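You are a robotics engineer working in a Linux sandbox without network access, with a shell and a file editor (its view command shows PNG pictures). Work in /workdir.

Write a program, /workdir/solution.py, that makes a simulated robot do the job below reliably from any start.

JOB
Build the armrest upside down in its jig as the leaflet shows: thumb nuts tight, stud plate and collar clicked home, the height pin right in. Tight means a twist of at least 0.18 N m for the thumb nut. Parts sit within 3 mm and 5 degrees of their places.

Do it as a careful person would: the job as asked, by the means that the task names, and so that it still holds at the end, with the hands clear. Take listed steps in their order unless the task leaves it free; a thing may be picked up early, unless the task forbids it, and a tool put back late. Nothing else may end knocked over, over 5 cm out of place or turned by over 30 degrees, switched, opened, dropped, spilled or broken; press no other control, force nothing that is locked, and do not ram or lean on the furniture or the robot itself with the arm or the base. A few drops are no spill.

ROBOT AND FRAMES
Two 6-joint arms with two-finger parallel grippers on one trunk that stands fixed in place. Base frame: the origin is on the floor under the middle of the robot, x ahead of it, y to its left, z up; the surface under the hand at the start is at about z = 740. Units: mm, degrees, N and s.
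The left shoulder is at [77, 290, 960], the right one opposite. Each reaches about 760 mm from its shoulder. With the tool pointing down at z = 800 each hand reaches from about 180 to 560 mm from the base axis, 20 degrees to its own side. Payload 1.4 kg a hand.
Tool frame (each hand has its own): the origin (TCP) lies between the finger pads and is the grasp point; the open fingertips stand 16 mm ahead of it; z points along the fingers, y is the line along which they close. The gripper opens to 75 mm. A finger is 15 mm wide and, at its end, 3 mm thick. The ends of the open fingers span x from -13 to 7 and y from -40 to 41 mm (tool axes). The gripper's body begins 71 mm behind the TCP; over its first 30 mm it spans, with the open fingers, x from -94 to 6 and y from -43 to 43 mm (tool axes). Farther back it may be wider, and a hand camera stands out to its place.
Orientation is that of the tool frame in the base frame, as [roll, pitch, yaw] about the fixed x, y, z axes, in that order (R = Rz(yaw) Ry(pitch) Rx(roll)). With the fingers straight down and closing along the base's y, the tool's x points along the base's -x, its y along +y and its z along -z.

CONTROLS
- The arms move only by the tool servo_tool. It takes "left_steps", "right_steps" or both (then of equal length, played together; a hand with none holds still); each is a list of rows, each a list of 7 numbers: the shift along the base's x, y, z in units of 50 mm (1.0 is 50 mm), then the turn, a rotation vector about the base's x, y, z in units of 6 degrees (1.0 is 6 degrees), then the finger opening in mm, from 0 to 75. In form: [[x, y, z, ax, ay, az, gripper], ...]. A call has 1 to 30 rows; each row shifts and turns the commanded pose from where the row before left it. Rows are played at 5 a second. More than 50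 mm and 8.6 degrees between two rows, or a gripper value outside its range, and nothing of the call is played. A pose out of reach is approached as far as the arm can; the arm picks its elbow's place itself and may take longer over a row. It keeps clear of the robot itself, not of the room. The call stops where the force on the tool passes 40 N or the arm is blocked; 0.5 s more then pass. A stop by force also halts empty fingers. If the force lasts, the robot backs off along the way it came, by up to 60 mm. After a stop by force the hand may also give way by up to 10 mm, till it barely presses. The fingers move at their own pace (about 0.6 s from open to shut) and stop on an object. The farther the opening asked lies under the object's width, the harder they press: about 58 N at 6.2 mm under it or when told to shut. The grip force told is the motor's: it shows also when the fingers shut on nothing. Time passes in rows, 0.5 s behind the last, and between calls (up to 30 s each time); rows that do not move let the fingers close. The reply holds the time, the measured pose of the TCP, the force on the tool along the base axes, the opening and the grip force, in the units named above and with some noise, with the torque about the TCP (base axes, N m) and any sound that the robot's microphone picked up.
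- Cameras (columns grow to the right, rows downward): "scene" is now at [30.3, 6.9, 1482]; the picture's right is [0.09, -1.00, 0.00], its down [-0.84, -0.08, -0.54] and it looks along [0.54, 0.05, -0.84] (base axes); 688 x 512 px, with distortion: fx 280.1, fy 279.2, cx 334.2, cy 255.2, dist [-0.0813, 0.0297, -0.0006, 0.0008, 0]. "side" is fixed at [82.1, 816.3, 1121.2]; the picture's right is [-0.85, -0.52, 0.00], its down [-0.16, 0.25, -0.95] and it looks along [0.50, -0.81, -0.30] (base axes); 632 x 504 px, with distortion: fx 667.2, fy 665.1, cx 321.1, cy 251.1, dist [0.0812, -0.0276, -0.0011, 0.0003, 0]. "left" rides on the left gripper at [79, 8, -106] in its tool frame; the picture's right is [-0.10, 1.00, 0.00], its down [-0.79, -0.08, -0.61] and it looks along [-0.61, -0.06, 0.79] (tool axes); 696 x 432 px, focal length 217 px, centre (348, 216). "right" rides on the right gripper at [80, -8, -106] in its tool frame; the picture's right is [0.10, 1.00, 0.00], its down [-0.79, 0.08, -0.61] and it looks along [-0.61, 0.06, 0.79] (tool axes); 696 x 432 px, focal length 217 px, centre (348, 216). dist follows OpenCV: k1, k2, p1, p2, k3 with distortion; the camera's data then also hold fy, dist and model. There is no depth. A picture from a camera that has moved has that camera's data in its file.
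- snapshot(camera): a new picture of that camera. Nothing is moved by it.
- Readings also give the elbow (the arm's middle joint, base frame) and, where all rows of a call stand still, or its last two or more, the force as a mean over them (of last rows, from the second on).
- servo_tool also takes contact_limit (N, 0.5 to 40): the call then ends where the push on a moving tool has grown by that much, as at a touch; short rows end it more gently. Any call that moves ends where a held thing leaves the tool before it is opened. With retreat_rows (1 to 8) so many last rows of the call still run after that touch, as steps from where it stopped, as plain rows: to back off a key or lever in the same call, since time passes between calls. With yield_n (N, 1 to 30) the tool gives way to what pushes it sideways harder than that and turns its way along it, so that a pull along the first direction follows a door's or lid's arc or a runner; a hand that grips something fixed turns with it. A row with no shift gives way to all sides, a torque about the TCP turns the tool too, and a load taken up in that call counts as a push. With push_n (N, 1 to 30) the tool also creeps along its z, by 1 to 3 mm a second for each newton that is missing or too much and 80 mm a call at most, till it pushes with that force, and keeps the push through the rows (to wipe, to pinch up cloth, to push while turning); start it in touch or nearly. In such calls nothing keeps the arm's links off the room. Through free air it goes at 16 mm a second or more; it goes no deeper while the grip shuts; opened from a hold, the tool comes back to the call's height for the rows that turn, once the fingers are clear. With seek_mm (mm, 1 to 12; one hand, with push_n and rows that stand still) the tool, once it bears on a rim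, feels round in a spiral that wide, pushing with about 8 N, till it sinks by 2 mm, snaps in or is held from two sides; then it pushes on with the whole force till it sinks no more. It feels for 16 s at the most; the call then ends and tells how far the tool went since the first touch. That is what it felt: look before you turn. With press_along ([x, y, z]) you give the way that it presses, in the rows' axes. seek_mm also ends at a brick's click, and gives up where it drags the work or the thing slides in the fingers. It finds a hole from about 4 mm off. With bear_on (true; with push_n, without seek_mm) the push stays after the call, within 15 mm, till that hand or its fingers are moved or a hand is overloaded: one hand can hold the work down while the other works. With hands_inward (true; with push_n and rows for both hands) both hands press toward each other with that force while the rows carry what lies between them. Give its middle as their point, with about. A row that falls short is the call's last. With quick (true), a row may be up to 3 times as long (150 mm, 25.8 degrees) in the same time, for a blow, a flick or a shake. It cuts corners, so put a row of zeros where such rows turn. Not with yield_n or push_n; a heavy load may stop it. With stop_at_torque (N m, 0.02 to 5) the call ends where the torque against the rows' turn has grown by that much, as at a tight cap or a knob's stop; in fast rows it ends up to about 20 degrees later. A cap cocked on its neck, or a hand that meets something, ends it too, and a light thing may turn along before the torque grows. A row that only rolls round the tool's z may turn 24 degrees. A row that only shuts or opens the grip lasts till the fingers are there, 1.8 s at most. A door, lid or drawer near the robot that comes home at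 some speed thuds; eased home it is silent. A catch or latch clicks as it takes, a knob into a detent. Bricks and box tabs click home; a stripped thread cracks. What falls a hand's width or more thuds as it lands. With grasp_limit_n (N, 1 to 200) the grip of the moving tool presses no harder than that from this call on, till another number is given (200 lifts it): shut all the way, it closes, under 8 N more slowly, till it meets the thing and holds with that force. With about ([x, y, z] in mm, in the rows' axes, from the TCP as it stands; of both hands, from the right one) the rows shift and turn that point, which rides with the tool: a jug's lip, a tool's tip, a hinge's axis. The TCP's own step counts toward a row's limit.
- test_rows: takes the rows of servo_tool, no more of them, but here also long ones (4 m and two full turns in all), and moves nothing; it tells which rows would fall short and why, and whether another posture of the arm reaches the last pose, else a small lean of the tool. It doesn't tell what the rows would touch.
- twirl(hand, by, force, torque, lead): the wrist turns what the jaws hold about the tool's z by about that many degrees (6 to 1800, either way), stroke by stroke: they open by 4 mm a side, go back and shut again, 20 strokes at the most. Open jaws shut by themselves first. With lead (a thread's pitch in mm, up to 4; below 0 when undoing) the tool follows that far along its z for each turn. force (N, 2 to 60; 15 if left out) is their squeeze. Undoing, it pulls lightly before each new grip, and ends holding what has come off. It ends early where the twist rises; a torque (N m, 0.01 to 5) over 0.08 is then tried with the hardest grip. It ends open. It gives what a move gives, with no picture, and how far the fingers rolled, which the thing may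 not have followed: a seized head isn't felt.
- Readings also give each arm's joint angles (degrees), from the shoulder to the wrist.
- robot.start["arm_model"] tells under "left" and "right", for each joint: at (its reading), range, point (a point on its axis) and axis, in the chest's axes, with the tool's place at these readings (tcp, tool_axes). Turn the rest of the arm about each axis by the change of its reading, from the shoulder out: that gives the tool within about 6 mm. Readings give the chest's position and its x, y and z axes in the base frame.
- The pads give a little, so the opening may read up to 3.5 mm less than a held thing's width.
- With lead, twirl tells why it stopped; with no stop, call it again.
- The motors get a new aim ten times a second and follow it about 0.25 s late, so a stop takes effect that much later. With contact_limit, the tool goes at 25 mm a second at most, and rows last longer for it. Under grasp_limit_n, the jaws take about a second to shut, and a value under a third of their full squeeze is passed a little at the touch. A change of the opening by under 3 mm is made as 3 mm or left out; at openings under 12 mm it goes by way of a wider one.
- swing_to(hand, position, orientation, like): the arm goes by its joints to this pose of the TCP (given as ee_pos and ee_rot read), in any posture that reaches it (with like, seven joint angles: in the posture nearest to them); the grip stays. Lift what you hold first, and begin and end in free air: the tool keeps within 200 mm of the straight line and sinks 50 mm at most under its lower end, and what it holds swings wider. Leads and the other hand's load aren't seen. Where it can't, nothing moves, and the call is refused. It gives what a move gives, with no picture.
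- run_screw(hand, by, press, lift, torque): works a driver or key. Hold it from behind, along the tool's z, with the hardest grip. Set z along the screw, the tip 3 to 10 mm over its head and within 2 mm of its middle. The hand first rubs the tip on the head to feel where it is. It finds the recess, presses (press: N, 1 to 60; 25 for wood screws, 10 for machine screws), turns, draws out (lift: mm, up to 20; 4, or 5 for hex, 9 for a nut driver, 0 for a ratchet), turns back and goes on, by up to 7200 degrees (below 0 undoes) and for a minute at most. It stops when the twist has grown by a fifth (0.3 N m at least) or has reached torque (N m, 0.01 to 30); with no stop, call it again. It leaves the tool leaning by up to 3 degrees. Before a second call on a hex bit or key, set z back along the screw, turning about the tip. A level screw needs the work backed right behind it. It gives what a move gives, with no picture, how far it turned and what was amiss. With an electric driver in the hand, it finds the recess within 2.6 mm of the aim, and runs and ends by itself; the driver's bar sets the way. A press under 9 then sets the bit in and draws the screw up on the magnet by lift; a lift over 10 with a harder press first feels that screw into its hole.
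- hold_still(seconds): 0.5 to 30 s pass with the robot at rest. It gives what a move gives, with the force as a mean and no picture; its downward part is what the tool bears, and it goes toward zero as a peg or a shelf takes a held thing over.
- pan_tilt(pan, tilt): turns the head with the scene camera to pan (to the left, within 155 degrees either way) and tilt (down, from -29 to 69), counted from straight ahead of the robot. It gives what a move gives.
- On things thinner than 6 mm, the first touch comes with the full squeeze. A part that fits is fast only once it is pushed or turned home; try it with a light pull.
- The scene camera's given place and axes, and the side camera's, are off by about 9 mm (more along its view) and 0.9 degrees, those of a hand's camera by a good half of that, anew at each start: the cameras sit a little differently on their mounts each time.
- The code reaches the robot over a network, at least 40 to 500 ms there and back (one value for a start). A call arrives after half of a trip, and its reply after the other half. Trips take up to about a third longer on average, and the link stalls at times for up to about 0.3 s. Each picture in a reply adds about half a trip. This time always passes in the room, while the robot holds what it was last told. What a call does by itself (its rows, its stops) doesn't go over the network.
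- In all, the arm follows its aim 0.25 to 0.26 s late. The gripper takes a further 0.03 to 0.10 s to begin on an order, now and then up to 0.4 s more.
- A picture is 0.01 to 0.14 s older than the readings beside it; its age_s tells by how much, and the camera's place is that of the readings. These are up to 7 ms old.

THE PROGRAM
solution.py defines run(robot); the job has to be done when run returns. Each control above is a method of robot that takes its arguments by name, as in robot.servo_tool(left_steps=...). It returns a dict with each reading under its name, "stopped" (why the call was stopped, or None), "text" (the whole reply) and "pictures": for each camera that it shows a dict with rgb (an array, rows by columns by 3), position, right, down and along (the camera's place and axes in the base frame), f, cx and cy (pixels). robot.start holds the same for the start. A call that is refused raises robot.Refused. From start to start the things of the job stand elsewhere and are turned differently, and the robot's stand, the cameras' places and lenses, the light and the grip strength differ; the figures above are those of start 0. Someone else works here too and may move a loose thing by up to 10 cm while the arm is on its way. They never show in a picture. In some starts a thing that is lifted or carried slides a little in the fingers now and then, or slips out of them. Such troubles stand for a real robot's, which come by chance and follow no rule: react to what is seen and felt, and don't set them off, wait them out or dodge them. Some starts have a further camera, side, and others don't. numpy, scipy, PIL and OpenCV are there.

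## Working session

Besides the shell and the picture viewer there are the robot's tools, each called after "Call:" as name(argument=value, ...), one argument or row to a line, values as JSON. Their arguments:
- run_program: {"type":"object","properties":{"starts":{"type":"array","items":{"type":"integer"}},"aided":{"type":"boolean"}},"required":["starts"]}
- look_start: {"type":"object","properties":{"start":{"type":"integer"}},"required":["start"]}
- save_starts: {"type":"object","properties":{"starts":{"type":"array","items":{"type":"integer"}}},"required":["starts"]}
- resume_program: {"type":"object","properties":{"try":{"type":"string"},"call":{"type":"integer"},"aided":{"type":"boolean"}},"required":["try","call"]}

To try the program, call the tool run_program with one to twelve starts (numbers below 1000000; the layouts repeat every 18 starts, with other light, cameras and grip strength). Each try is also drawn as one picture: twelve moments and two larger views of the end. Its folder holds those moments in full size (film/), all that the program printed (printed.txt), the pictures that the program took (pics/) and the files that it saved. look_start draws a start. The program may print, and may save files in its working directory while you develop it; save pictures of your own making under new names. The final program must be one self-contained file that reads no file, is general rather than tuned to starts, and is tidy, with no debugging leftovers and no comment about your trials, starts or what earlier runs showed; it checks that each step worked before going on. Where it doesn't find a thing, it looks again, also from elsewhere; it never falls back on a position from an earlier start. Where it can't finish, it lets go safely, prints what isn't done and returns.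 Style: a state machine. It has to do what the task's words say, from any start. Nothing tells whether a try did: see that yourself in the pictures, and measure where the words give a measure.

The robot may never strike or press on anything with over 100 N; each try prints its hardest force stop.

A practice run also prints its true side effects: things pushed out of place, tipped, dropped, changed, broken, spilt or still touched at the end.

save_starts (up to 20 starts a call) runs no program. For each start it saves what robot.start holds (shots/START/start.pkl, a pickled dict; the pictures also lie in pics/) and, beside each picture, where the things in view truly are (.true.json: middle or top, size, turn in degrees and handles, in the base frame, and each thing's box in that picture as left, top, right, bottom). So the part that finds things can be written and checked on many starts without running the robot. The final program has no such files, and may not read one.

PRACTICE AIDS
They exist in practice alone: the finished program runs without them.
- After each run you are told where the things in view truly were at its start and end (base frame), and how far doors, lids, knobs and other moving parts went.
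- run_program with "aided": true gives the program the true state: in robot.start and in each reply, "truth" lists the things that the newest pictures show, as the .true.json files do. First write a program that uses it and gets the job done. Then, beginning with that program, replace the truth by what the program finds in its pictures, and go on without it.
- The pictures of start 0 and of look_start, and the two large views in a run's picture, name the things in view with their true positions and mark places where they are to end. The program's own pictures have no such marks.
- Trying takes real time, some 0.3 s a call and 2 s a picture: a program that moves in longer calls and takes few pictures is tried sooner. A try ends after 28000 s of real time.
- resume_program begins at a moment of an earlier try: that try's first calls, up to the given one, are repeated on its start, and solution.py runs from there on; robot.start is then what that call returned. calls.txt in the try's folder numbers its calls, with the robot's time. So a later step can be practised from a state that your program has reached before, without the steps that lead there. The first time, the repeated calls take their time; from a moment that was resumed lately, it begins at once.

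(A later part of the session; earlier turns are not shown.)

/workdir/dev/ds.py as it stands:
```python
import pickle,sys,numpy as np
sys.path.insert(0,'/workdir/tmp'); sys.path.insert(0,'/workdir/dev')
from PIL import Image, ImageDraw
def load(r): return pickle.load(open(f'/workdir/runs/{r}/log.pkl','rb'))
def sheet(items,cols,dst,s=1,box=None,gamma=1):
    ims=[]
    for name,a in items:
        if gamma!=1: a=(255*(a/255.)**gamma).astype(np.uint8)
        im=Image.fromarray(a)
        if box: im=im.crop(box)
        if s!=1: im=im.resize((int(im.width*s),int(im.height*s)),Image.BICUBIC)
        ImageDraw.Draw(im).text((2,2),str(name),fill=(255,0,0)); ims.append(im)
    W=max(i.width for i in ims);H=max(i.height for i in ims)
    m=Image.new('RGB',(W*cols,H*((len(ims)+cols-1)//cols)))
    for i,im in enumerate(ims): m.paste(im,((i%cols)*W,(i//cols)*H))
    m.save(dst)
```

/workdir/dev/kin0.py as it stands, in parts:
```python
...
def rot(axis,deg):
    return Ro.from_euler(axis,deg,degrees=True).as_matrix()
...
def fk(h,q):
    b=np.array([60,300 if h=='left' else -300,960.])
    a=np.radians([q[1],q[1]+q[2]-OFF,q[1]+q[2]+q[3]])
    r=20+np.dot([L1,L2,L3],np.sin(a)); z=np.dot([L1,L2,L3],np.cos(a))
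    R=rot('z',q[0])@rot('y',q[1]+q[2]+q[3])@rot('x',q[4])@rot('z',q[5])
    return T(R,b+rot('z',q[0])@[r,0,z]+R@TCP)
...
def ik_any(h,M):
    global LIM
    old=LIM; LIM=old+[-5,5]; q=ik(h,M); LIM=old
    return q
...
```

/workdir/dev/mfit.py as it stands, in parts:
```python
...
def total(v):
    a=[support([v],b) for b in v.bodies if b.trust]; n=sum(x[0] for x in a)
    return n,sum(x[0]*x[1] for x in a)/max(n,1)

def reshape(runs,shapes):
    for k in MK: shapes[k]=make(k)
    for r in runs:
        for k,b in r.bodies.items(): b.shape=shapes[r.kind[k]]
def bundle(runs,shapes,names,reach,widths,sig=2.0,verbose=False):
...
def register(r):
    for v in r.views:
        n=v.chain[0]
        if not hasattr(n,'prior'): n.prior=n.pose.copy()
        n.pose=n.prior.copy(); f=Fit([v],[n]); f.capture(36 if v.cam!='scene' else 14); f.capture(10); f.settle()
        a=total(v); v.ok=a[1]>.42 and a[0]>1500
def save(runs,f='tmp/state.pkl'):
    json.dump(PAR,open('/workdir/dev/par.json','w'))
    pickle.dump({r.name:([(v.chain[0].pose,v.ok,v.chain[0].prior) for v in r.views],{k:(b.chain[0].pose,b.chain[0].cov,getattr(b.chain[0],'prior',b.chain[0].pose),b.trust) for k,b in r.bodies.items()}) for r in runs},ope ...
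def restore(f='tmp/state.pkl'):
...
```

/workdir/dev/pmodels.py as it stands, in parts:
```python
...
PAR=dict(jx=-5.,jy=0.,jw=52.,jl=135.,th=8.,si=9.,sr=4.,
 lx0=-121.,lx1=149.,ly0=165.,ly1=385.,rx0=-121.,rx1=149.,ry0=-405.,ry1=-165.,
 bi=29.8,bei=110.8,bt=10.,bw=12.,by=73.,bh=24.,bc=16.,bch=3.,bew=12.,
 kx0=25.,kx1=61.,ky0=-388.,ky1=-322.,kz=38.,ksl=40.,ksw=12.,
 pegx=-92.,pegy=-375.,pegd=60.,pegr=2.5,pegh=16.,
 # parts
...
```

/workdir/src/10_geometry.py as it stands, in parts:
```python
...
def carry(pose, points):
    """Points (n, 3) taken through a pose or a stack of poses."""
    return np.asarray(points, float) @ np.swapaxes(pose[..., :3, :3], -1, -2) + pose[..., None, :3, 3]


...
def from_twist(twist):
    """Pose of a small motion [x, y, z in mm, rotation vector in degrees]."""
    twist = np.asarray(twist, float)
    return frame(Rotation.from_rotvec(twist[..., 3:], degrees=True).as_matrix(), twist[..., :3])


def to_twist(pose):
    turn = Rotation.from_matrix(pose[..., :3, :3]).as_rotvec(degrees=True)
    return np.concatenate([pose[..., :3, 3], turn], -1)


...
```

View /workdir/tmp/a.png

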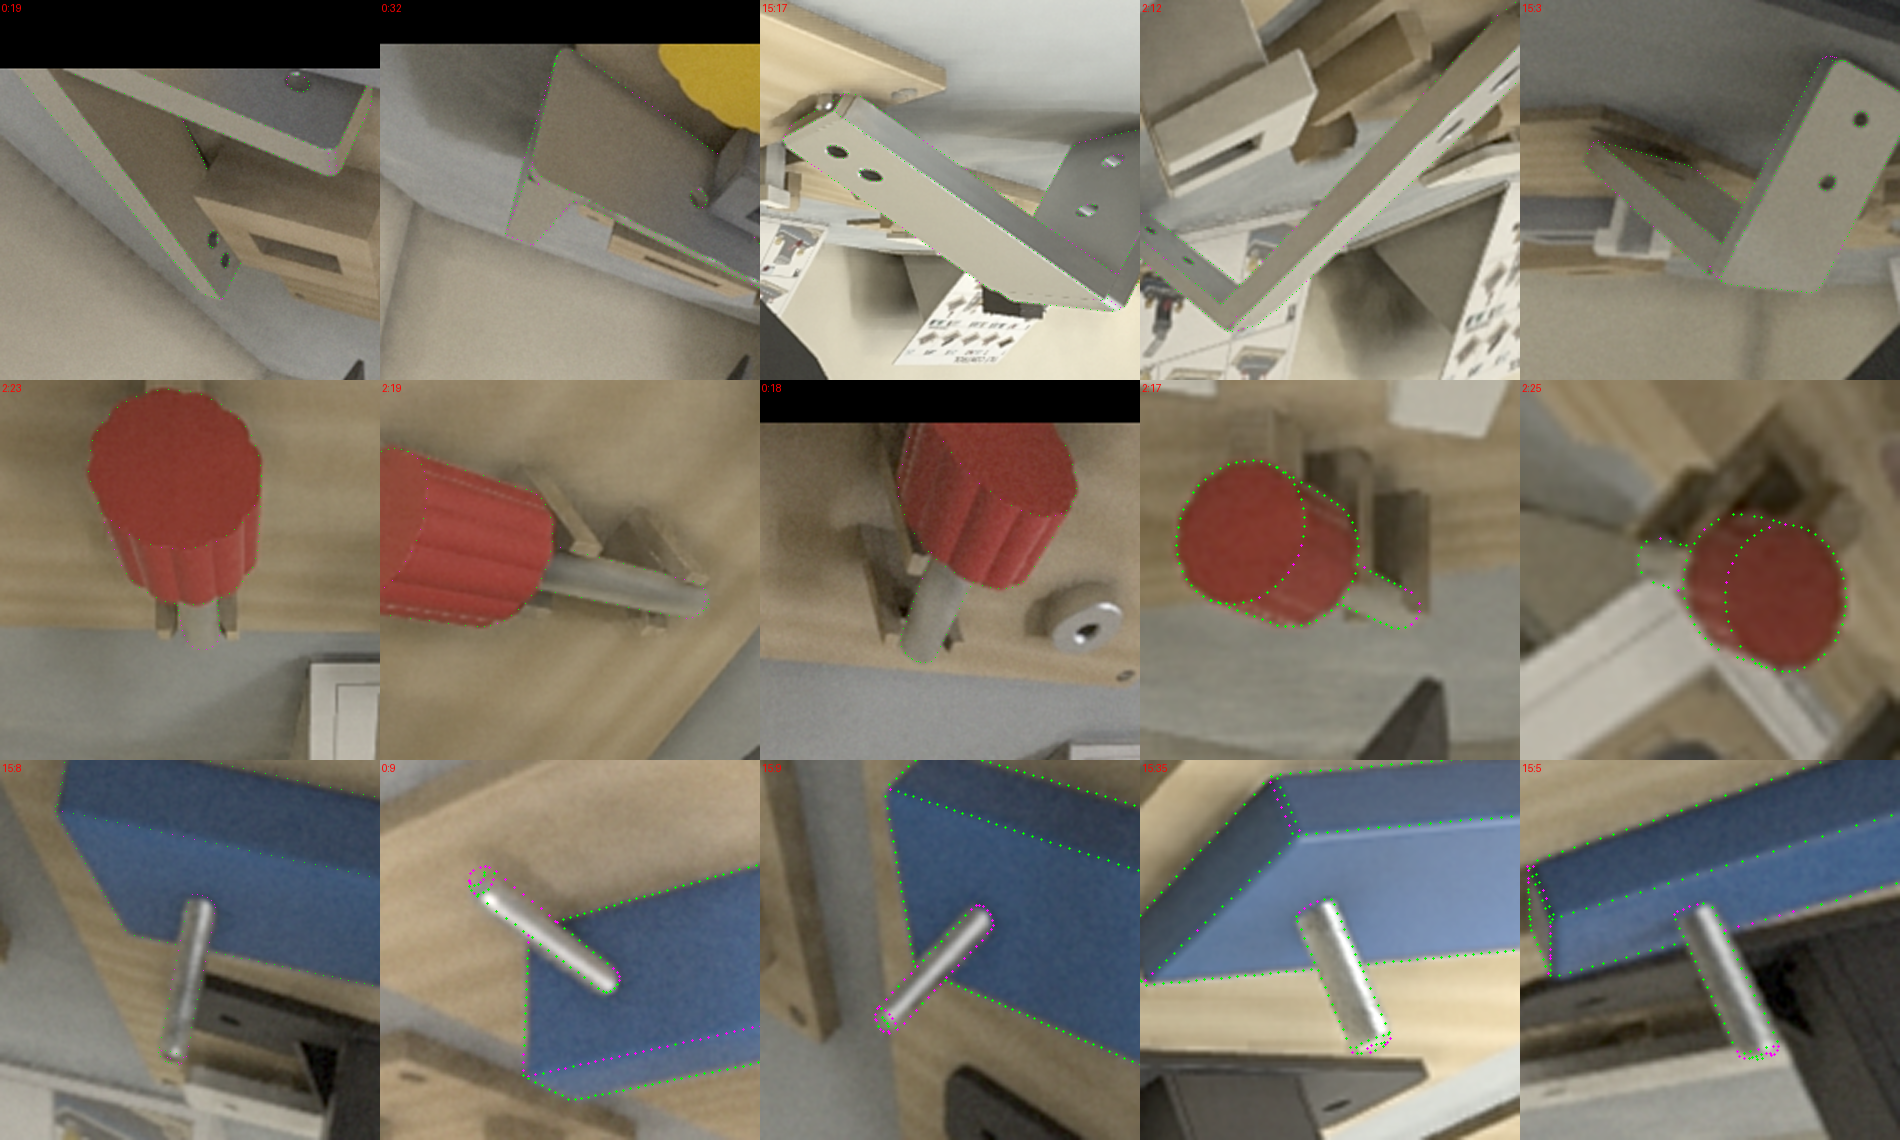

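```bash
cd /workdir
python3 - <<'E'
import json
p=json.load(open('dev/par.json'))
p.update(jx=-7.4,jw=52.6,jl=135.,si=8.9,sr=4.1,lx0=-120.,lx1=150.,rx0=-120.,rx1=150.,ly0=165.,ly1=385.,ry0=-405.,ry1=-165.,bi=29.8,bei=110.9,bt=12.,bw=12.,by=72.,bh=28.,bew=14.,kx0=20.,kx1=60.,ky0=-385.,ky1=-315.,kz=42.,ksl=39.2,ksw=13.2,pegx=-95.,pegy=-375.,pegd=60.,stx=66.,plt=14.,btt=12.,bft=8.,bh1=18.,bh2=36.,bfl=91.,cbt=6.,chz=42.,recd=6.)
json.dump(p,open('dev/par.json','w'))
E
cat > tmp/k1.py <<'E'
import sys,time; sys.path.insert(0,'dev')
from mfit import *
from scipy.optimize import least_squares
runs,shapes=restore()
fixed='th jy stz spr bang btl jl lx0 lx1 rx0 rx1 ly0 ly1 ry0 ry1 pegy pegd ky0 ky1 stx by'.split()
names=[k for k in PAR if k not in fixed]
for r in runs: register(r)
for reach,w in ((6,(3,2,2)),(4,(1.5,1.2,1.2))): bundle(runs,shapes,names,reach,w)
bundle(runs,shapes,names,3,(1,.9,.9),verbose=True)
save(runs)
for r in runs:
    print(r.name,to_twist(r.bench.pose),np.mean([total(v)[1] for v in r.views if v.ok]))
E
python3 tmp/k1.py
cat > tmp/k2.py <<'E'
import sys,time; sys.path.insert(0,'dev')
from mfit import *
from scipy.optimize import least_squares
runs,shapes=restore()
def joints(h,q):
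    b=np.array([60,300 if h=='left' else -300,960.]); a=np.radians([q[1],q[1]+q[2]-kin0.OFF,q[1]+q[2]+q[3]])
    Rz=rot(Z,q[0]); P=[b,b+Rz@[20,0,0]]
    for L,t in zip((264,252.2,74),a): P.append(P[-1]+Rz@[L*np.sin(t),0,L*np.cos(t)])
    M=kin0.fk(h,q); P.append(P[-1])
    A=[Z,Rz@Y,Rz@Y,Rz@Y,Rz@rot(Y,q[1]+q[2]+q[3])@X,M[:3,2]]
    return np.array(P),np.array(A),M
def torque(h,q):
    P,A,M=joints(h,q)
    ms=[(1.3,(P[1]+P[2])/2,1),(1.0,(P[2]+P[3])/2,2),(.45,(P[3]+P[4])/2,3),(.4,carry(M,[(-44,0,-150)])[0],4),(.6,carry(M,[(-40,0,-95)])[0],5)]
    return np.array([sum(m*9.81e-3*np.cross(c-P[j],-Z)@A[j] for m,c,k in ms if k>=j) for j in range(6)])
for r in runs:
  for h in ('left','right'):
    vs=[v for v in r.views if v.cam==h and v.ok and total(v)[1]>.55 and total(v)[0]>2200]
    if len(vs)<9: continue
    Q=np.array([kin0.ik_any(h,v.chain[0].prior) for v in vs]); TQ=np.array([torque(h,q) for q in Q])
    D=np.array([kin0.ik_any(h,v.log['cmd'][h])-q for v,q in zip(vs,Q)])
    for mode in (0,1,2):
        def res(x):
            o=[]
            for v,q,t,d in zip(vs,Q,TQ,D):
                dq=x[:6]+(x[12:18]*t if mode else 0)+(x[18:24]*np.tanh(t/.05) if mode>1 else 0)
                e=to_twist(inv(kin0.fk(h,q+dq)@from_twist(x[6:12]))@v.chain[0].pose); o.append(e*[1,1,1,4,4,4])
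            return np.r_[np.ravel(o),x[:6]*.2,x[6:9]*.1,x[9:12]*1,x[12:18]*.5,x[18:]*.5]
        s=least_squares(res,np.zeros(24)); e=s.fun[:6*len(vs)].reshape(-1,6)/[1,1,1,4,4,4]
        print(r.name,h,len(vs),mode,'rms',np.sqrt((e**2).mean(0)),'off',s.x[:6],'mount',s.x[6:12],s.x[12:18] if mode else '',s.x[18:] if mode>1 else '')
print(TQ.mean(0),TQ.std(0))
E
python3 tmp/k2.py
```

```text
jx=-7.23(0.03) jw=52.40(0.02) si=8.81(0.03) sr=4.13(0.03) bi=29.76(0.03) bei=110.64(0.04) bt=11.93(0.03) bw=11.92(0.03) bh=28.01(0.03) bc=22.62(0.09) bch=2.87(0.04) bew=13.92(0.03) kx0=20.18(0.05) kx1=60.21(0.06) kz=42.00(0.03) ksl=39.22(0.11) ksw=13.11(0.08) pegx=-95.01(0.05) pegr=2.66(0.03) pegh=12.77(0.07) padr=18.04(0.13) recl=180.04(0.15) recw=39.37(0.06) recd=5.87(0.05) plt=14.15(0.05) plr=0.79(0.08) str=2.75(0.03) gsr=5.18(0.20) gsh=3.68(0.07) cbt=6.01(0.06) cbr=8.60(0.34) ctl=55.38(0.11) ctw=29.32(0.07) cil=48.21(0.46) ciw=22.08(0.17) chz=42.38(0.17) chr=3.94(0.11) cgl=43.97(0.24) cgh=30.02(0.24) cgw=2.11(0.03) cbh=3.36(0.22) sph=3.31(0.05) nkr=13.18(0.02) nkz=11.84(0.05) nbr=6.88(0.03) nhr=3.35(0.08) lfh=9.44(0.04) lbl=23.12(0.04) lbw=20.97(0.05) lsl=19.39(0.04) lsw=13.12(0.04) csl=41.46(0.08) csw=15.35(0.05) cr=2.59(0.08) btt=11.74(0.04) bft=8.14(0.04) bh1=18.02(0.10) bh2=36.06(0.09) bhr=4.59(0.05) bf1=40.03(0.16) bf2=68.09(0.18) bfr=3.33(0.08) bfl=91.02(0.08) phl=13.96(0.07) phr=11.79(0.02) psr=4.06(0.04) clid=3.69(0.05) btc=1.42(0.09) btz=4.40(0.43) bfc=3.73(0.13)
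006_start0 [507.94  50.26 740.    -0.    -0.    -0.03] 0.636665647466595
006_start2 [508.2   -0.51 740.    -0.     0.    -0.05] 0.7133853849238063
006_start15 [558.15  -0.37 740.    -0.    -0.     0.04] 0.6867205321387212
006_start0 right 22 0 rms [1.94 2.55 1.   0.22 0.25 0.22] off [-0.35  1.04 -1.39  3.16 -0.19 -3.42] mount [ 2.54 -5.42 -0.09  0.44 -0.2  -0.1 ]  
006_start0 right 22 1 rms [1.54 2.37 1.05 0.22 0.27 0.2 ] off [-0.35  1.27 -1.47  2.71 -0.31 -3.45] mount [ 2.71 -5.8   0.39  0.58 -0.26 -0.09] [-0.   -0.03 -0.    0.84  0.8   0.46] 
006_start0 right 22 2 rms [1.53 2.33 1.05 0.22 0.28 0.18] off [-0.35  1.09 -1.28  2.35 -0.33 -3.46] mount [ 2.49 -5.83  0.49  0.59 -0.33 -0.09] [-0.   -0.03 -0.    0.84 -0.78  0.02] [ 0.    0.17 -0.21  0.43  0.25  0.35]
006_start2 right 26 0 rms [1.27 1.33 0.74 0.15 0.23 0.3 ] off [-0.25  0.2  -0.2   0.68  0.11  0.41] mount [ 4.58  5.17  6.03 -0.13 -0.13 -0.02]  
006_start2 right 26 1 rms [1.09 1.28 0.72 0.15 0.21 0.29] off [-0.25 -0.4   0.7   0.6   0.11  0.4 ] mount [ 5.1   5.15  6.94 -0.13 -0.13 -0.02] [ 0.    0.05 -0.21  0.42 -0.27 -0.62] 
006_start2 right 26 2 rms [1.06 1.25 0.72 0.16 0.19 0.29] off [-0.26 -0.31  0.59  0.49  0.12  0.4 ] mount [ 5.09  5.22  6.84 -0.14 -0.12 -0.02] [ 0.    0.05 -0.21  0.41  1.64 -0.03] [-0.   -0.05  0.1   0.09 -0.25 -0.59]
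006_start15 left 9 0 rms [3.17 3.24 1.17 0.32 0.27 0.4 ] off [ 0.09  0.64 -1.2   2.8  -0.23  2.96] mount [ 5.33 -2.09  3.82  0.2   0.59  0.13]  
006_start15 left 9 1 rms [1.65 3.11 1.38 0.33 0.31 0.33] off [ 0.16  0.2   2.05  2.6  -0.55  3.  ] mount [ 5.29 -3.83  4.84  0.55  0.45  0.15] [ 0.    0.05 -0.76  1.03 -1.23 -0.46] 
006_start15 left 9 2 rms [1.57 3.07 1.38 0.31 0.31 0.34] off [ 0.15  0.24  1.61  2.56 -0.49  3.04] mount [ 5.62 -3.54  4.78  0.47  0.51  0.15] [ 0.    0.05 -0.72  0.59 -1.66 -0.06] [-0.    0.04  0.26  0.35  0.06 -1.05]
006_start15 right 23 0 rms [2.82 4.19 2.11 0.4  0.38 0.37] off [-0.25  1.7  -2.94  4.69  0.64  0.97] mount [ 0.64  8.73  7.38 -0.11  0.63 -0.03]  
006_start15 right 23 1 rms [2.56 4.03 1.65 0.44 0.41 0.31] off [-0.25  2.52 -4.4   3.99  0.37  0.92] mount [ 0.29  7.67  7.71  0.21  0.52 -0.02] [-0.   -0.09  0.31  1.19  0.43 -0.58] 
006_start15 right 23 2 rms [2.53 4.04 1.63 0.44 0.42 0.31] off [-0.25  2.19 -3.88  4.02  0.39  0.94] mount [ 0.33  7.74  7.7   0.19  0.53 -0.02] [-0.   -0.09  0.33  1.32  0.27 -0.04] [-0.    0.35 -0.62 -0.15  0.02 -0.56]
[0.   9.39 4.79 0.74 0.07 0.  ] [0.   2.6  0.63 0.28 0.1  0.01]
```

```bash
cd /workdir; ls -la; ls src dev tmp runs shots
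```

```text
total 44
drwxr-xr-x  9 agent agent 4096 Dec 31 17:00 .
drwxr-xr-x 22 root  root  4096 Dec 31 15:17 ..
drwxr-xr-x  3 agent agent 4096 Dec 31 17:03 dev
drwxr-xr-x  2 agent agent 4096 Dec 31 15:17 pics
drwxr-xr-x  8 agent agent 4096 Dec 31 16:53 runs
drwxr-xr-x 28 agent agent 4096 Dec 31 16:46 shots
-rw-r--r--  1 agent agent 1370 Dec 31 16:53 solution.py
drwxr-xr-x  2 agent agent 4096 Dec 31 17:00 src
drwxr-xr-x  3 agent agent 4096 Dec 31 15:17 start0
drwxr-xr-x  2 agent agent 4096 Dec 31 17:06 tmp
dev:
__pycache__
ds.py
kin0.py
lib.py
mfit.py
par.json
pmodels.py

runs:
002_start17
004_start0
005_start0
006_start0
006_start15
006_start2

shots:
0
1
10
1001
11
12
13
14
15
16
17
18
19
2
20
3
35
36
4
5
53
54321
6
7
8
9

src:
00_head.py
10_geometry.py
30_vision.py

tmp:
a.png
crop.py
k1.py
k2.py
mont.py
side0.png
side1.png
side2.png
state.pkl
```

```bash
cd /workdir; cat src/00_head.py src/10_geometry.py src/30_vision.py
```

```text
import os

os.environ.setdefault("OPENBLAS_NUM_THREADS", "1")

import cv2
import numpy as np
from scipy.spatial import ConvexHull
from scipy.spatial.transform import Rotation

cv2.setNumThreads(1)
# ---------------------------------------------------------------- rigid motions

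X, Y, Z = np.eye(3)


def rot(axis, degrees):
    """Rotation matrix (or a stack of them) about a unit axis."""
    angle = np.radians(np.asarray(degrees, float))[..., None, None]
    cross = np.cross(np.eye(3), axis)
    return np.eye(3) + np.sin(angle) * cross + (1 - np.cos(angle)) * (cross @ cross)


def frame(turn=np.eye(3), place=(0, 0, 0)):
    """Homogeneous pose (or a stack of them)."""
    turn, place = np.asarray(turn, float), np.asarray(place, float)
    pose = np.zeros(np.broadcast_shapes(turn.shape[:-2], place.shape[:-1]) + (4, 4))
    pose[..., :3, :3], pose[..., :3, 3], pose[..., 3, 3] = turn, place, 1
    return pose


def shift(x=0.0, y=0.0, z=0.0):
    return frame(place=(x, y, z))


def inv(pose):
    turn = np.swapaxes(pose[..., :3, :3], -1, -2)
    return frame(turn, -(turn @ pose[..., :3, 3:])[..., 0])


def carry(pose, points):
    """Points (n, 3) taken through a pose or a stack of poses."""
    return np.asarray(points, float) @ np.swapaxes(pose[..., :3, :3], -1, -2) + pose[..., None, :3, 3]


def unit(vector):
    vector = np.asarray(vector, float)
    return vector / np.maximum(np.linalg.norm(vector, axis=-1, keepdims=True), 1e-12)


def from_twist(twist):
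    """Pose of a small motion [x, y, z in mm, rotation vector in degrees]."""
    twist = np.asarray(twist, float)
    return frame(Rotation.from_rotvec(twist[..., 3:], degrees=True).as_matrix(), twist[..., :3])


def to_twist(pose):
    turn = Rotation.from_matrix(pose[..., :3, :3]).as_rotvec(degrees=True)
    return np.concatenate([pose[..., :3, 3], turn], -1)


def apart(a, b):
    """Distance and angle between two poses."""
    twist = to_twist(inv(a) @ b)
    return np.linalg.norm(twist[..., :3], axis=-1), np.linalg.norm(twist[..., 3:], axis=-1)


def angle_between(a, b):
    return np.degrees(np.arccos(np.clip(np.sum(unit(a) * unit(b), -1), -1, 1)))


def turn_onto(a, b):
    """The shortest rotation that takes direction a to direction b."""
    axis = np.cross(a, b)
    if np.linalg.norm(axis) < 1e-9:
        axis = np.cross(a, X if abs(a[0]) < 0.9 else Y)
    return rot(unit(axis), angle_between(a, b))


def turned_about(point, turn):
    return frame(turn, point - turn @ point)


# ---------------------------------------------------------------- shapes

class Solid:
    """A convex piece: the hull of some points."""

    def __init__(self, points, material=None):
        self.points = np.asarray(points, float)
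        self.material = material
        planes = ConvexHull(self.points).equations
        self.planes = planes[np.unique(planes.round(4) + 0.0, axis=0, return_index=True)[1]]
        self.centre = (self.points.min(0) + self.points.max(0)) / 2
        self.radius = np.linalg.norm(self.points - self.centre, axis=1).max()

    def moved(self, pose):
        return Solid(carry(pose, self.points), self.material)

    def height(self, points):
        """How far points lie outside (a lower bound; below 0 inside)."""
        return (points @ self.planes[:, :3].T + self.planes[:, 3]).max(-1)

    def edges(self):
        """Corner numbers and the two face normals of each edge."""
        on = np.abs(self.points @ self.planes[:, :3].T + self.planes[:, 3]) < 1e-3
        shared = np.triu(on.T.astype(int) @ on, 1)
        for a, b in zip(*np.nonzero(shared >= 2)):
            corners = np.flatnonzero(on[:, a] & on[:, b])
            yield corners[0], corners[-1], self.planes[a, :3], self.planes[b, :3]


def box(xs, ys, zs, material=None):
    return Solid([(x, y, z) for x in xs for y in ys for z in zs], material)


def loft(*layers, material=None):
    """Hull of outlines at several heights: (outline, z), ..."""
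    return Solid(np.vstack([np.c_[outline, np.full(len(outline), z)] for outline, z in layers]), material)


def prism(outline, low, high, material=None):
    return loft((outline, low), (outline, high), material=material)


def circle(radius, x=0.0, y=0.0, sides=24):
    angles = np.arange(sides) * 2 * np.pi / sides
    return np.c_[x + radius * np.cos(angles), y + radius * np.sin(angles)]


def rounded(length, width, radius, steps=5):
    """Outline of a rectangle with round corners."""
    arc = np.radians(np.linspace(0, 90, steps + 1))
    quarter = np.c_[length / 2 - radius + radius * np.cos(arc), width / 2 - radius + radius * np.sin(arc)]
    return np.vstack([quarter * sign for sign in ((1, 1), (-1, 1), (-1, -1), (1, -1))])


def sleeve(outer, inner, low, high, material=None):
    """Four walls round a rectangular opening; outer and inner are (length, width)."""
    (a, b), (c, d) = np.divide(outer, 2), np.divide(inner, 2)
    return ([box((-a, a), (s * d, s * b), (low, high), material) for s in (1, -1)]
            + [box((s * c, s * a), (-d, d), (low, high), material) for s in (1, -1)])


def rim(centre, normal, radius):
    """The mouth of a bore, or a screw head: a circle drawn on a face."""
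    return carry(frame(turn_onto(Z, np.asarray(normal, float)), centre),
                 np.c_[circle(radius, sides=12), np.zeros(12)]), np.asarray(normal, float)


CREASE, CORNER, CURVED, DRAWN = range(4)


class Shape:
    """A union of convex solids, with sample points along the edges that a camera can see."""

    def __init__(self, solids, rims=(), step=2.0):
        self.solids = solids
        self.corners = np.vstack([s.points for s in solids] + [loop for loop, _ in rims])
        self.centre = (self.corners.min(0) + self.corners.max(0)) / 2
        self.radius = np.linalg.norm(self.corners - self.centre, axis=1).max()
        self.centres = np.array([s.centre for s in solids])
        self.radii = np.array([s.radius for s in solids])
        most = max(len(s.planes) for s in solids)
        self.planes = np.array([np.resize(s.planes, (most, 4)) for s in solids], np.float32)
        rows, first = [], 0
        for solid in solids:
            rows += [(first + i, first + j, a, b, CURVED if a @ b > 0.9 else CREASE) for i, j, a, b in solid.edges()]
            first += len(solid.points)
        for loop, normal in rims:
            rows += [(first + i, first + (i + 1) % len(loop), normal, normal, DRAWN) for i in range(len(loop))]
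            first += len(loop)
        self._sample_edges(*map(np.array, zip(*rows)), step)

    def _sample_edges(self, start, end, side_a, side_b, kind, step):
        along = self.corners[end] - self.corners[start]
        length = np.linalg.norm(along, axis=1)
        count = np.maximum(1, np.round(length / step)).astype(int)
        edge = np.repeat(np.arange(len(count)), count)
        share = (np.arange(len(edge)) - np.repeat(np.cumsum(count) - count, count) + 0.5) / count[edge]
        points = self.corners[start][edge] + share[:, None] * along[edge]
        a, b, kind = side_a[edge], side_b[edge], kind[edge]
        cosine = np.sum(a * b, 1, keepdims=True)
        over_a = self.height(points + 0.03 * a - 0.15 * unit(b - cosine * a)) < 0
        over_b = self.height(points + 0.03 * b - 0.15 * unit(a - cosine * b)) < 0
        beyond = self.height(points + 0.1 * unit(a + b)) < 0
        hollow = (over_a ^ over_b) & beyond & (kind == CREASE)
        keep = hollow | ~(over_a | over_b | beyond)
        a, b = np.where((hollow & over_a)[:, None], -a, a), np.where((hollow & over_b)[:, None], -b, b)
        self.kind = np.where(hollow, CORNER, kind)[keep]
        self.points, self.side_a, self.side_b = points[keep], a[keep], b[keep]
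        self.tangent, self.length = unit(along)[edge][keep], (length / count)[edge][keep]
        self.ends, self.share = np.c_[start, end][edge][keep], share[keep]

    def height(self, points):
        """How far points lie outside the shape (a lower bound; below 0 inside)."""
        return np.min([s.height(points) for s in self.solids], 0)

    def facing(self, eye):
        """Numbers of the edge samples that an eye would see if nothing were in the way."""
        sight = unit(eye - self.points)
        a, b = np.sum(sight * self.side_a, 1), np.sum(sight * self.side_b, 1)
        shown = np.choose(self.kind, [(a > 0) | (b > 0), (a > 0) & (b > 0), a * b < 0, a > 0.25])
        return np.flatnonzero(shown)

    def hides(self, points, eye, grow=-0.2):
        """Which points the shape hides from the eye; all in the shape's own frame."""
        hidden = np.zeros(len(points), bool)
        ray = eye - points
        span = np.linalg.norm(ray, axis=1)
        way = ray / span[:, None]
        to_centre = self.centres - eye
        reach = np.clip(-way @ to_centre.T, 0, span[:, None])
        miss = np.sum(to_centre ** 2, 1) + reach * (reach + 2 * way @ to_centre.T)
        point, solid = np.nonzero(miss < (self.radii + max(grow, 0)) ** 2)
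        if len(point):
            planes = self.planes[solid]
            height = np.einsum("npk,nk->np", planes[..., :3], points[point].astype(np.float32)) + planes[..., 3] - grow
            slope = np.einsum("npk,nk->np", planes[..., :3], ray[point].astype(np.float32))
            cut = -height / np.where(np.abs(slope) < 1e-6, 1e-6, slope)
            enter = np.where(slope <= -1e-6, cut, 0).max(1)
            leave = np.where(slope > -1e-6, cut, 1).min(1)
            hidden[point[np.maximum(enter, 0) < np.minimum(leave, 1)]] = True
        return hidden
# ---------------------------------------------------------------- pictures

def spread(mm, degrees):
    """Covariance of a pose from its standard deviations."""
    return np.diag(np.r_[np.broadcast_to(mm, 3), np.broadcast_to(degrees, 3)].astype(float) ** 2)


class Node:
    """An uncertain pose; its covariance is in its own axes."""

    def __init__(self, pose, cov=None):
        self.pose = pose
        self.cov = cov


def chain_pose(chain):
    pose = np.eye(4)
    for node in chain:
        pose = pose @ node.pose
    return pose


class Body:
    """A shape at the end of a chain of nodes."""

    def __init__(self, shape, chain, trust=1.0, blur=0.0):
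        self.shape, self.chain = shape, chain
        self.trust = trust  # weight of its edges in a fit; 0 for something that is only in the way
        self.blur = blur  # mm by which it is taken larger when it hides other things

    @property
    def pose(self):
        return chain_pose(self.chain)


class View:
    """A picture, the chain of nodes to its camera, and the bodies that stood in it."""

    def __init__(self, picture, chain, bodies=()):
        self.chain, self.bodies = chain, list(bodies)
        self.focal = np.array([picture["f"], picture.get("fy", picture["f"])], float)
        self.middle = np.array([picture["cx"], picture["cy"]], float) - 0.5
        self.rgb = np.asarray(picture["rgb"])[..., :3]
        self.size = np.array(self.rgb.shape[1::-1])
        if "dist" in picture:
            lens = np.array([[self.focal[0], 0, self.middle[0]], [0, self.focal[1], self.middle[1]], [0, 0, 1]])
            maps = cv2.initUndistortRectifyMap(lens, np.array(picture["dist"], float), None, lens,
                                               tuple(self.size), cv2.CV_32FC1)
            self.rgb = cv2.remap(self.rgb, *maps, cv2.INTER_CUBIC, borderMode=cv2.BORDER_REPLICATE)
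        self.smooth = cv2.GaussianBlur(self.rgb.astype(np.float32), (0, 0), 0.6)

    @property
    def pose(self):
        return chain_pose(self.chain)

    def pixels(self, seen):
        """Pixels of points given in the camera's axes."""
        return seen[..., :2] / np.maximum(seen[..., 2:], 1.0) * self.focal + self.middle

    def project(self, points):
        return self.pixels(carry(inv(self.pose), points))

    def inside(self, pixels, margin=3):
        return np.all((pixels > margin) & (pixels < self.size - 1 - margin), -1)

    def on_plane(self, pixels, height):
        """Where the rays through pixels meet a level plane."""
        pose = self.pose
        rays = np.c_[(np.atleast_2d(pixels) - self.middle) / self.focal, np.ones(len(np.atleast_2d(pixels)))]
        rays = rays @ pose[:3, :3].T
        return pose[:3, 3] + rays * ((height - pose[2, 3]) / np.minimum(rays[:, 2], -1e-3))[:, None]

    def hidden(self, points, skip=None):
        """Which points (world frame) the bodies hide."""
        eye = self.pose[:3, 3]
        hidden = np.zeros(len(points), bool)
        for body in self.bodies:
            if body is not skip and not hidden.all():
                back = inv(body.pose)
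                todo = np.flatnonzero(~hidden)
                hidden[todo] = body.shape.hides(carry(back, points[todo]), carry(back, [eye])[0], body.blur - 0.2)
        return hidden

    def outline(self, body, spacing=3.0):
        """Numbers and weights of the body's edge samples that show in this picture."""
        shape, local = body.shape, inv(self.pose) @ body.pose
        eye = inv(local)[:3, 3]
        index = shape.facing(eye)
        seen = carry(local, shape.points[index])
        pixels = self.pixels(seen)
        tip = self.pixels(seen + shape.tangent[index] @ local[:3, :3].T * shape.length[index, None])
        drawn = np.linalg.norm(tip - pixels, axis=1) * ((seen[:, 2] > 20) & self.inside(pixels))
        total = np.floor(np.cumsum(np.minimum(drawn, spacing)) / spacing)
        keep = np.diff(total, prepend=0) > 0
        index, weight = index[keep], np.maximum(drawn[keep], spacing)
        keep = ~shape.hides(shape.points[index], eye)
        index, weight = index[keep], weight[keep]
        keep = ~self.hidden(carry(body.pose, shape.points[index]), skip=body)
        return index[keep], np.minimum(weight[keep], 6.0)

    def contrast(self, pixels, normals, reach):
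        """Strength of the edges met along each normal, at whole pixels from -reach to reach."""
        steps = np.arange(-reach - 0.5, reach + 1)
        line = pixels[:, None] + steps[:, None] * normals[:, None]
        across = np.c_[-normals[:, 1], normals[:, 0]][:, None]
        colour = sum(cv2.remap(self.smooth, (line + k * across).astype(np.float32), None, cv2.INTER_LINEAR,
                               borderMode=cv2.BORDER_REPLICATE) for k in (-1.3, 0, 1.3)) / 3
        change = np.diff(colour, axis=1)
        grey = change.mean(2, keepdims=True)
        slope = np.sqrt(grey[..., 0] ** 2 + 2.0 * np.mean((change - grey) ** 2, 2))
        level = colour.mean(2)
        level = np.minimum.reduce([np.roll(level, k, 1) for k in (-2, -1, 0, 1)])[:, :-1]
        return slope, 1.0 + 0.02 * level


class Match:
    """The edges found near one body's outline in one picture."""

    def __init__(self, view, body, reach, spacing=3.0):
        self.view, self.body, self.reach = view, body, reach
        self.index, self.weight = view.outline(body, spacing)
        if not len(self.index):
            return
        local = inv(view.pose) @ body.pose
        seen = carry(local, body.shape.points[self.index])
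        self.pixels = view.pixels(seen)
        along = unit(view.pixels(seen + 0.1 * body.shape.tangent[self.index] @ local[:3, :3].T) - self.pixels)
        self.normals = np.c_[along[:, 1], -along[:, 0]]
        slope, noise = view.contrast(self.pixels, self.normals, reach + 1)
        before, here, after = slope[:, :-2], slope[:, 1:-1], slope[:, 2:]
        peak = (here >= before) & (here > after)
        self.place = np.arange(-reach, reach + 1) + peak * 0.5 * (before - after) / np.minimum(before - 2 * here + after, -1e-6)
        ratio = (here / noise[:, 1:-1]) ** 2
        self.strength = peak * ratio / (ratio + 2.0) * np.minimum(1, 0.5 + here / (cv2.dilate(here, np.ones((1, 7))) + 1e-6)) ** 2

    def linear(self):
        """Offsets of the outline along the normals since matching, and their derivatives by node."""
        view, body = self.view, self.body
        back = inv(view.pose)
        seen = carry(back @ body.pose, body.shape.points[self.index])
        offset = np.sum((view.pixels(seen) - self.pixels) * self.normals, 1)
        scaled = self.normals * view.focal / seen[:, 2:]
        self.push = np.c_[scaled, -np.sum(scaled * seen[:, :2], 1) / seen[:, 2]]
        slopes = {}
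        for chain, other, sign in ((body.chain, view.chain, 1), (view.chain, body.chain, -1)):
            pose = back
            for node in chain:
                pose = pose @ node.pose
                if node not in other:
                    moment = np.radians(np.cross(seen - pose[:3, 3], self.push))
                    slopes[node] = sign * np.c_[self.push @ pose[:3, :3], moment @ pose[:3, :3]]
        return offset, slopes

    def nearest(self, offset, width):
        """For each sample the miss to the likeliest edge, and how much that edge counts."""
        miss = self.place - offset[:, None]
        vote = self.strength * np.exp(-0.5 * (miss / width) ** 2)
        best = vote.argmax(1)[:, None]
        return np.take_along_axis(miss, best, 1)[:, 0], np.take_along_axis(vote, best, 1)[:, 0]

    def field(self, width):
        """The best vote at every whole offset, less what any offset would get."""
        grid = np.arange(-self.reach, self.reach + 1)
        vote = self.strength.copy()
        for k in range(1, int(2.5 * width) + 1):
            faded = self.strength * np.exp(-0.5 * (k / width) ** 2)
            vote[:, k:] = np.maximum(vote[:, k:], faded[:, :-k])
            vote[:, :-k] = np.maximum(vote[:, :-k], faded[:, k:])
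        return (vote - vote.mean(1, keepdims=True)) * (np.abs(grid) < self.reach)


class Fit:
    """Adjusts some nodes until the outlines of the bodies lie on the edges in the pictures."""

    PIXEL_NOISE = 0.5
    COHERENCE = 25.0  # pixels of outline that count as one independent measurement

    def __init__(self, views, nodes):
        self.views, self.nodes = views, list(nodes)
        self.prior = [node.pose.copy() for node in self.nodes]
        self.prior_cov = np.zeros((6 * len(self.nodes),) * 2)
        for k, node in enumerate(self.nodes):
            self.prior_cov[6 * k:6 * k + 6, 6 * k:6 * k + 6] = node.cov
        self.prior_info = np.linalg.inv(self.prior_cov)
        self.cov = self.prior_cov

    def matches(self, reach, spacing=3.0):
        free = set(self.nodes)
        found = [Match(view, body, reach, spacing) for view in self.views for body in view.bodies
                 if body.trust and free & (set(view.chain) ^ set(body.chain))]
        return [match for match in found if len(match.index)]

    def jacobian(self, match):
        offset, slopes = match.linear()
        return offset, np.hstack([slopes.get(node, np.zeros((len(offset), 6))) for node in self.nodes])

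    def strain(self):
        return np.concatenate([to_twist(inv(prior) @ node.pose) for prior, node in zip(self.prior, self.nodes)])

    def apply(self, step):
        for node, twist in zip(self.nodes, step.reshape(-1, 6)):
            node.pose = node.pose @ from_twist(twist)

    def capture(self, reach, tries=1500):
        """Random search within the priors, for outlines that may be many pixels off."""
        matches = self.matches(reach, spacing=8.0)
        if not matches:
            return
        slopes = np.vstack([self.jacobian(match)[1] for match in matches]).astype(np.float32)
        weight = np.concatenate([match.weight * match.body.trust for match in matches]).astype(np.float32)
        first = np.arange(len(weight)) * (2 * reach + 1) + reach
        dice, strain = np.random.default_rng(0), self.strain()
        root = np.linalg.cholesky(self.prior_cov)
        cloud = dice.standard_normal((tries, len(root))) @ root.T * dice.uniform(0.3, 1.3, (tries, 1))
        for width in np.geomspace(max(reach / 7, 1.5), 1.2, 6):
            field = np.vstack([match.field(width) for match in matches]).astype(np.float32).ravel()
            offsets = np.clip(np.rint(cloud.astype(np.float32) @ slopes.T), -reach, reach).astype(np.int32)
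            total = cloud + strain
            score = field[first + offsets] @ weight - 4 * np.sum(total @ self.prior_info * total, 1)
            best = cloud[np.argsort(-score)[:tries // 30]]
            pick = dice.integers(len(best), size=(3, tries // 2))
            cloud = np.vstack([best, best[pick[0] // 3] + dice.uniform(0.1, 0.7, (tries // 2, 1)) * (best[pick[1]] - best[pick[2]])])
        self.apply(best[0])

    def settle(self, rounds=((5, (2.5, 1.8, 1.3)), (3, (1.2, 0.9, 0.8)))):
        """Gauss-Newton steps; each round looks for the edges anew within its reach."""
        for reach, widths in rounds:
            matches = self.matches(reach)
            for width in widths:
                info = self.prior_info.copy()
                pull = -self.prior_info @ self.strain()
                for match in matches:
                    offset, slopes = self.jacobian(match)
                    miss, vote = match.nearest(offset, width)
                    weight = vote * match.weight * match.body.trust / (self.COHERENCE * self.PIXEL_NOISE ** 2)
                    info += slopes.T @ (weight[:, None] * slopes)
                    pull += slopes.T @ (weight * miss)
                self.cov = np.linalg.inv(info)
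                self.apply(self.cov @ pull)
        return self

    def cov_of(self, node):
        k = 6 * self.nodes.index(node)
        return self.cov[k:k + 6, k:k + 6]


def support(views, body):
    """Pixels of the body's outline that show in the views, and the share of them that lies on edges."""
    shown = found = 0.0
    for view in views:
        match = Match(view, body, 3)
        if len(match.index):
            shown += match.weight.sum()
            found += match.weight @ match.nearest(np.zeros(len(match.index)), 0.8)[1]
    return shown, found / max(shown, 1.0)
```

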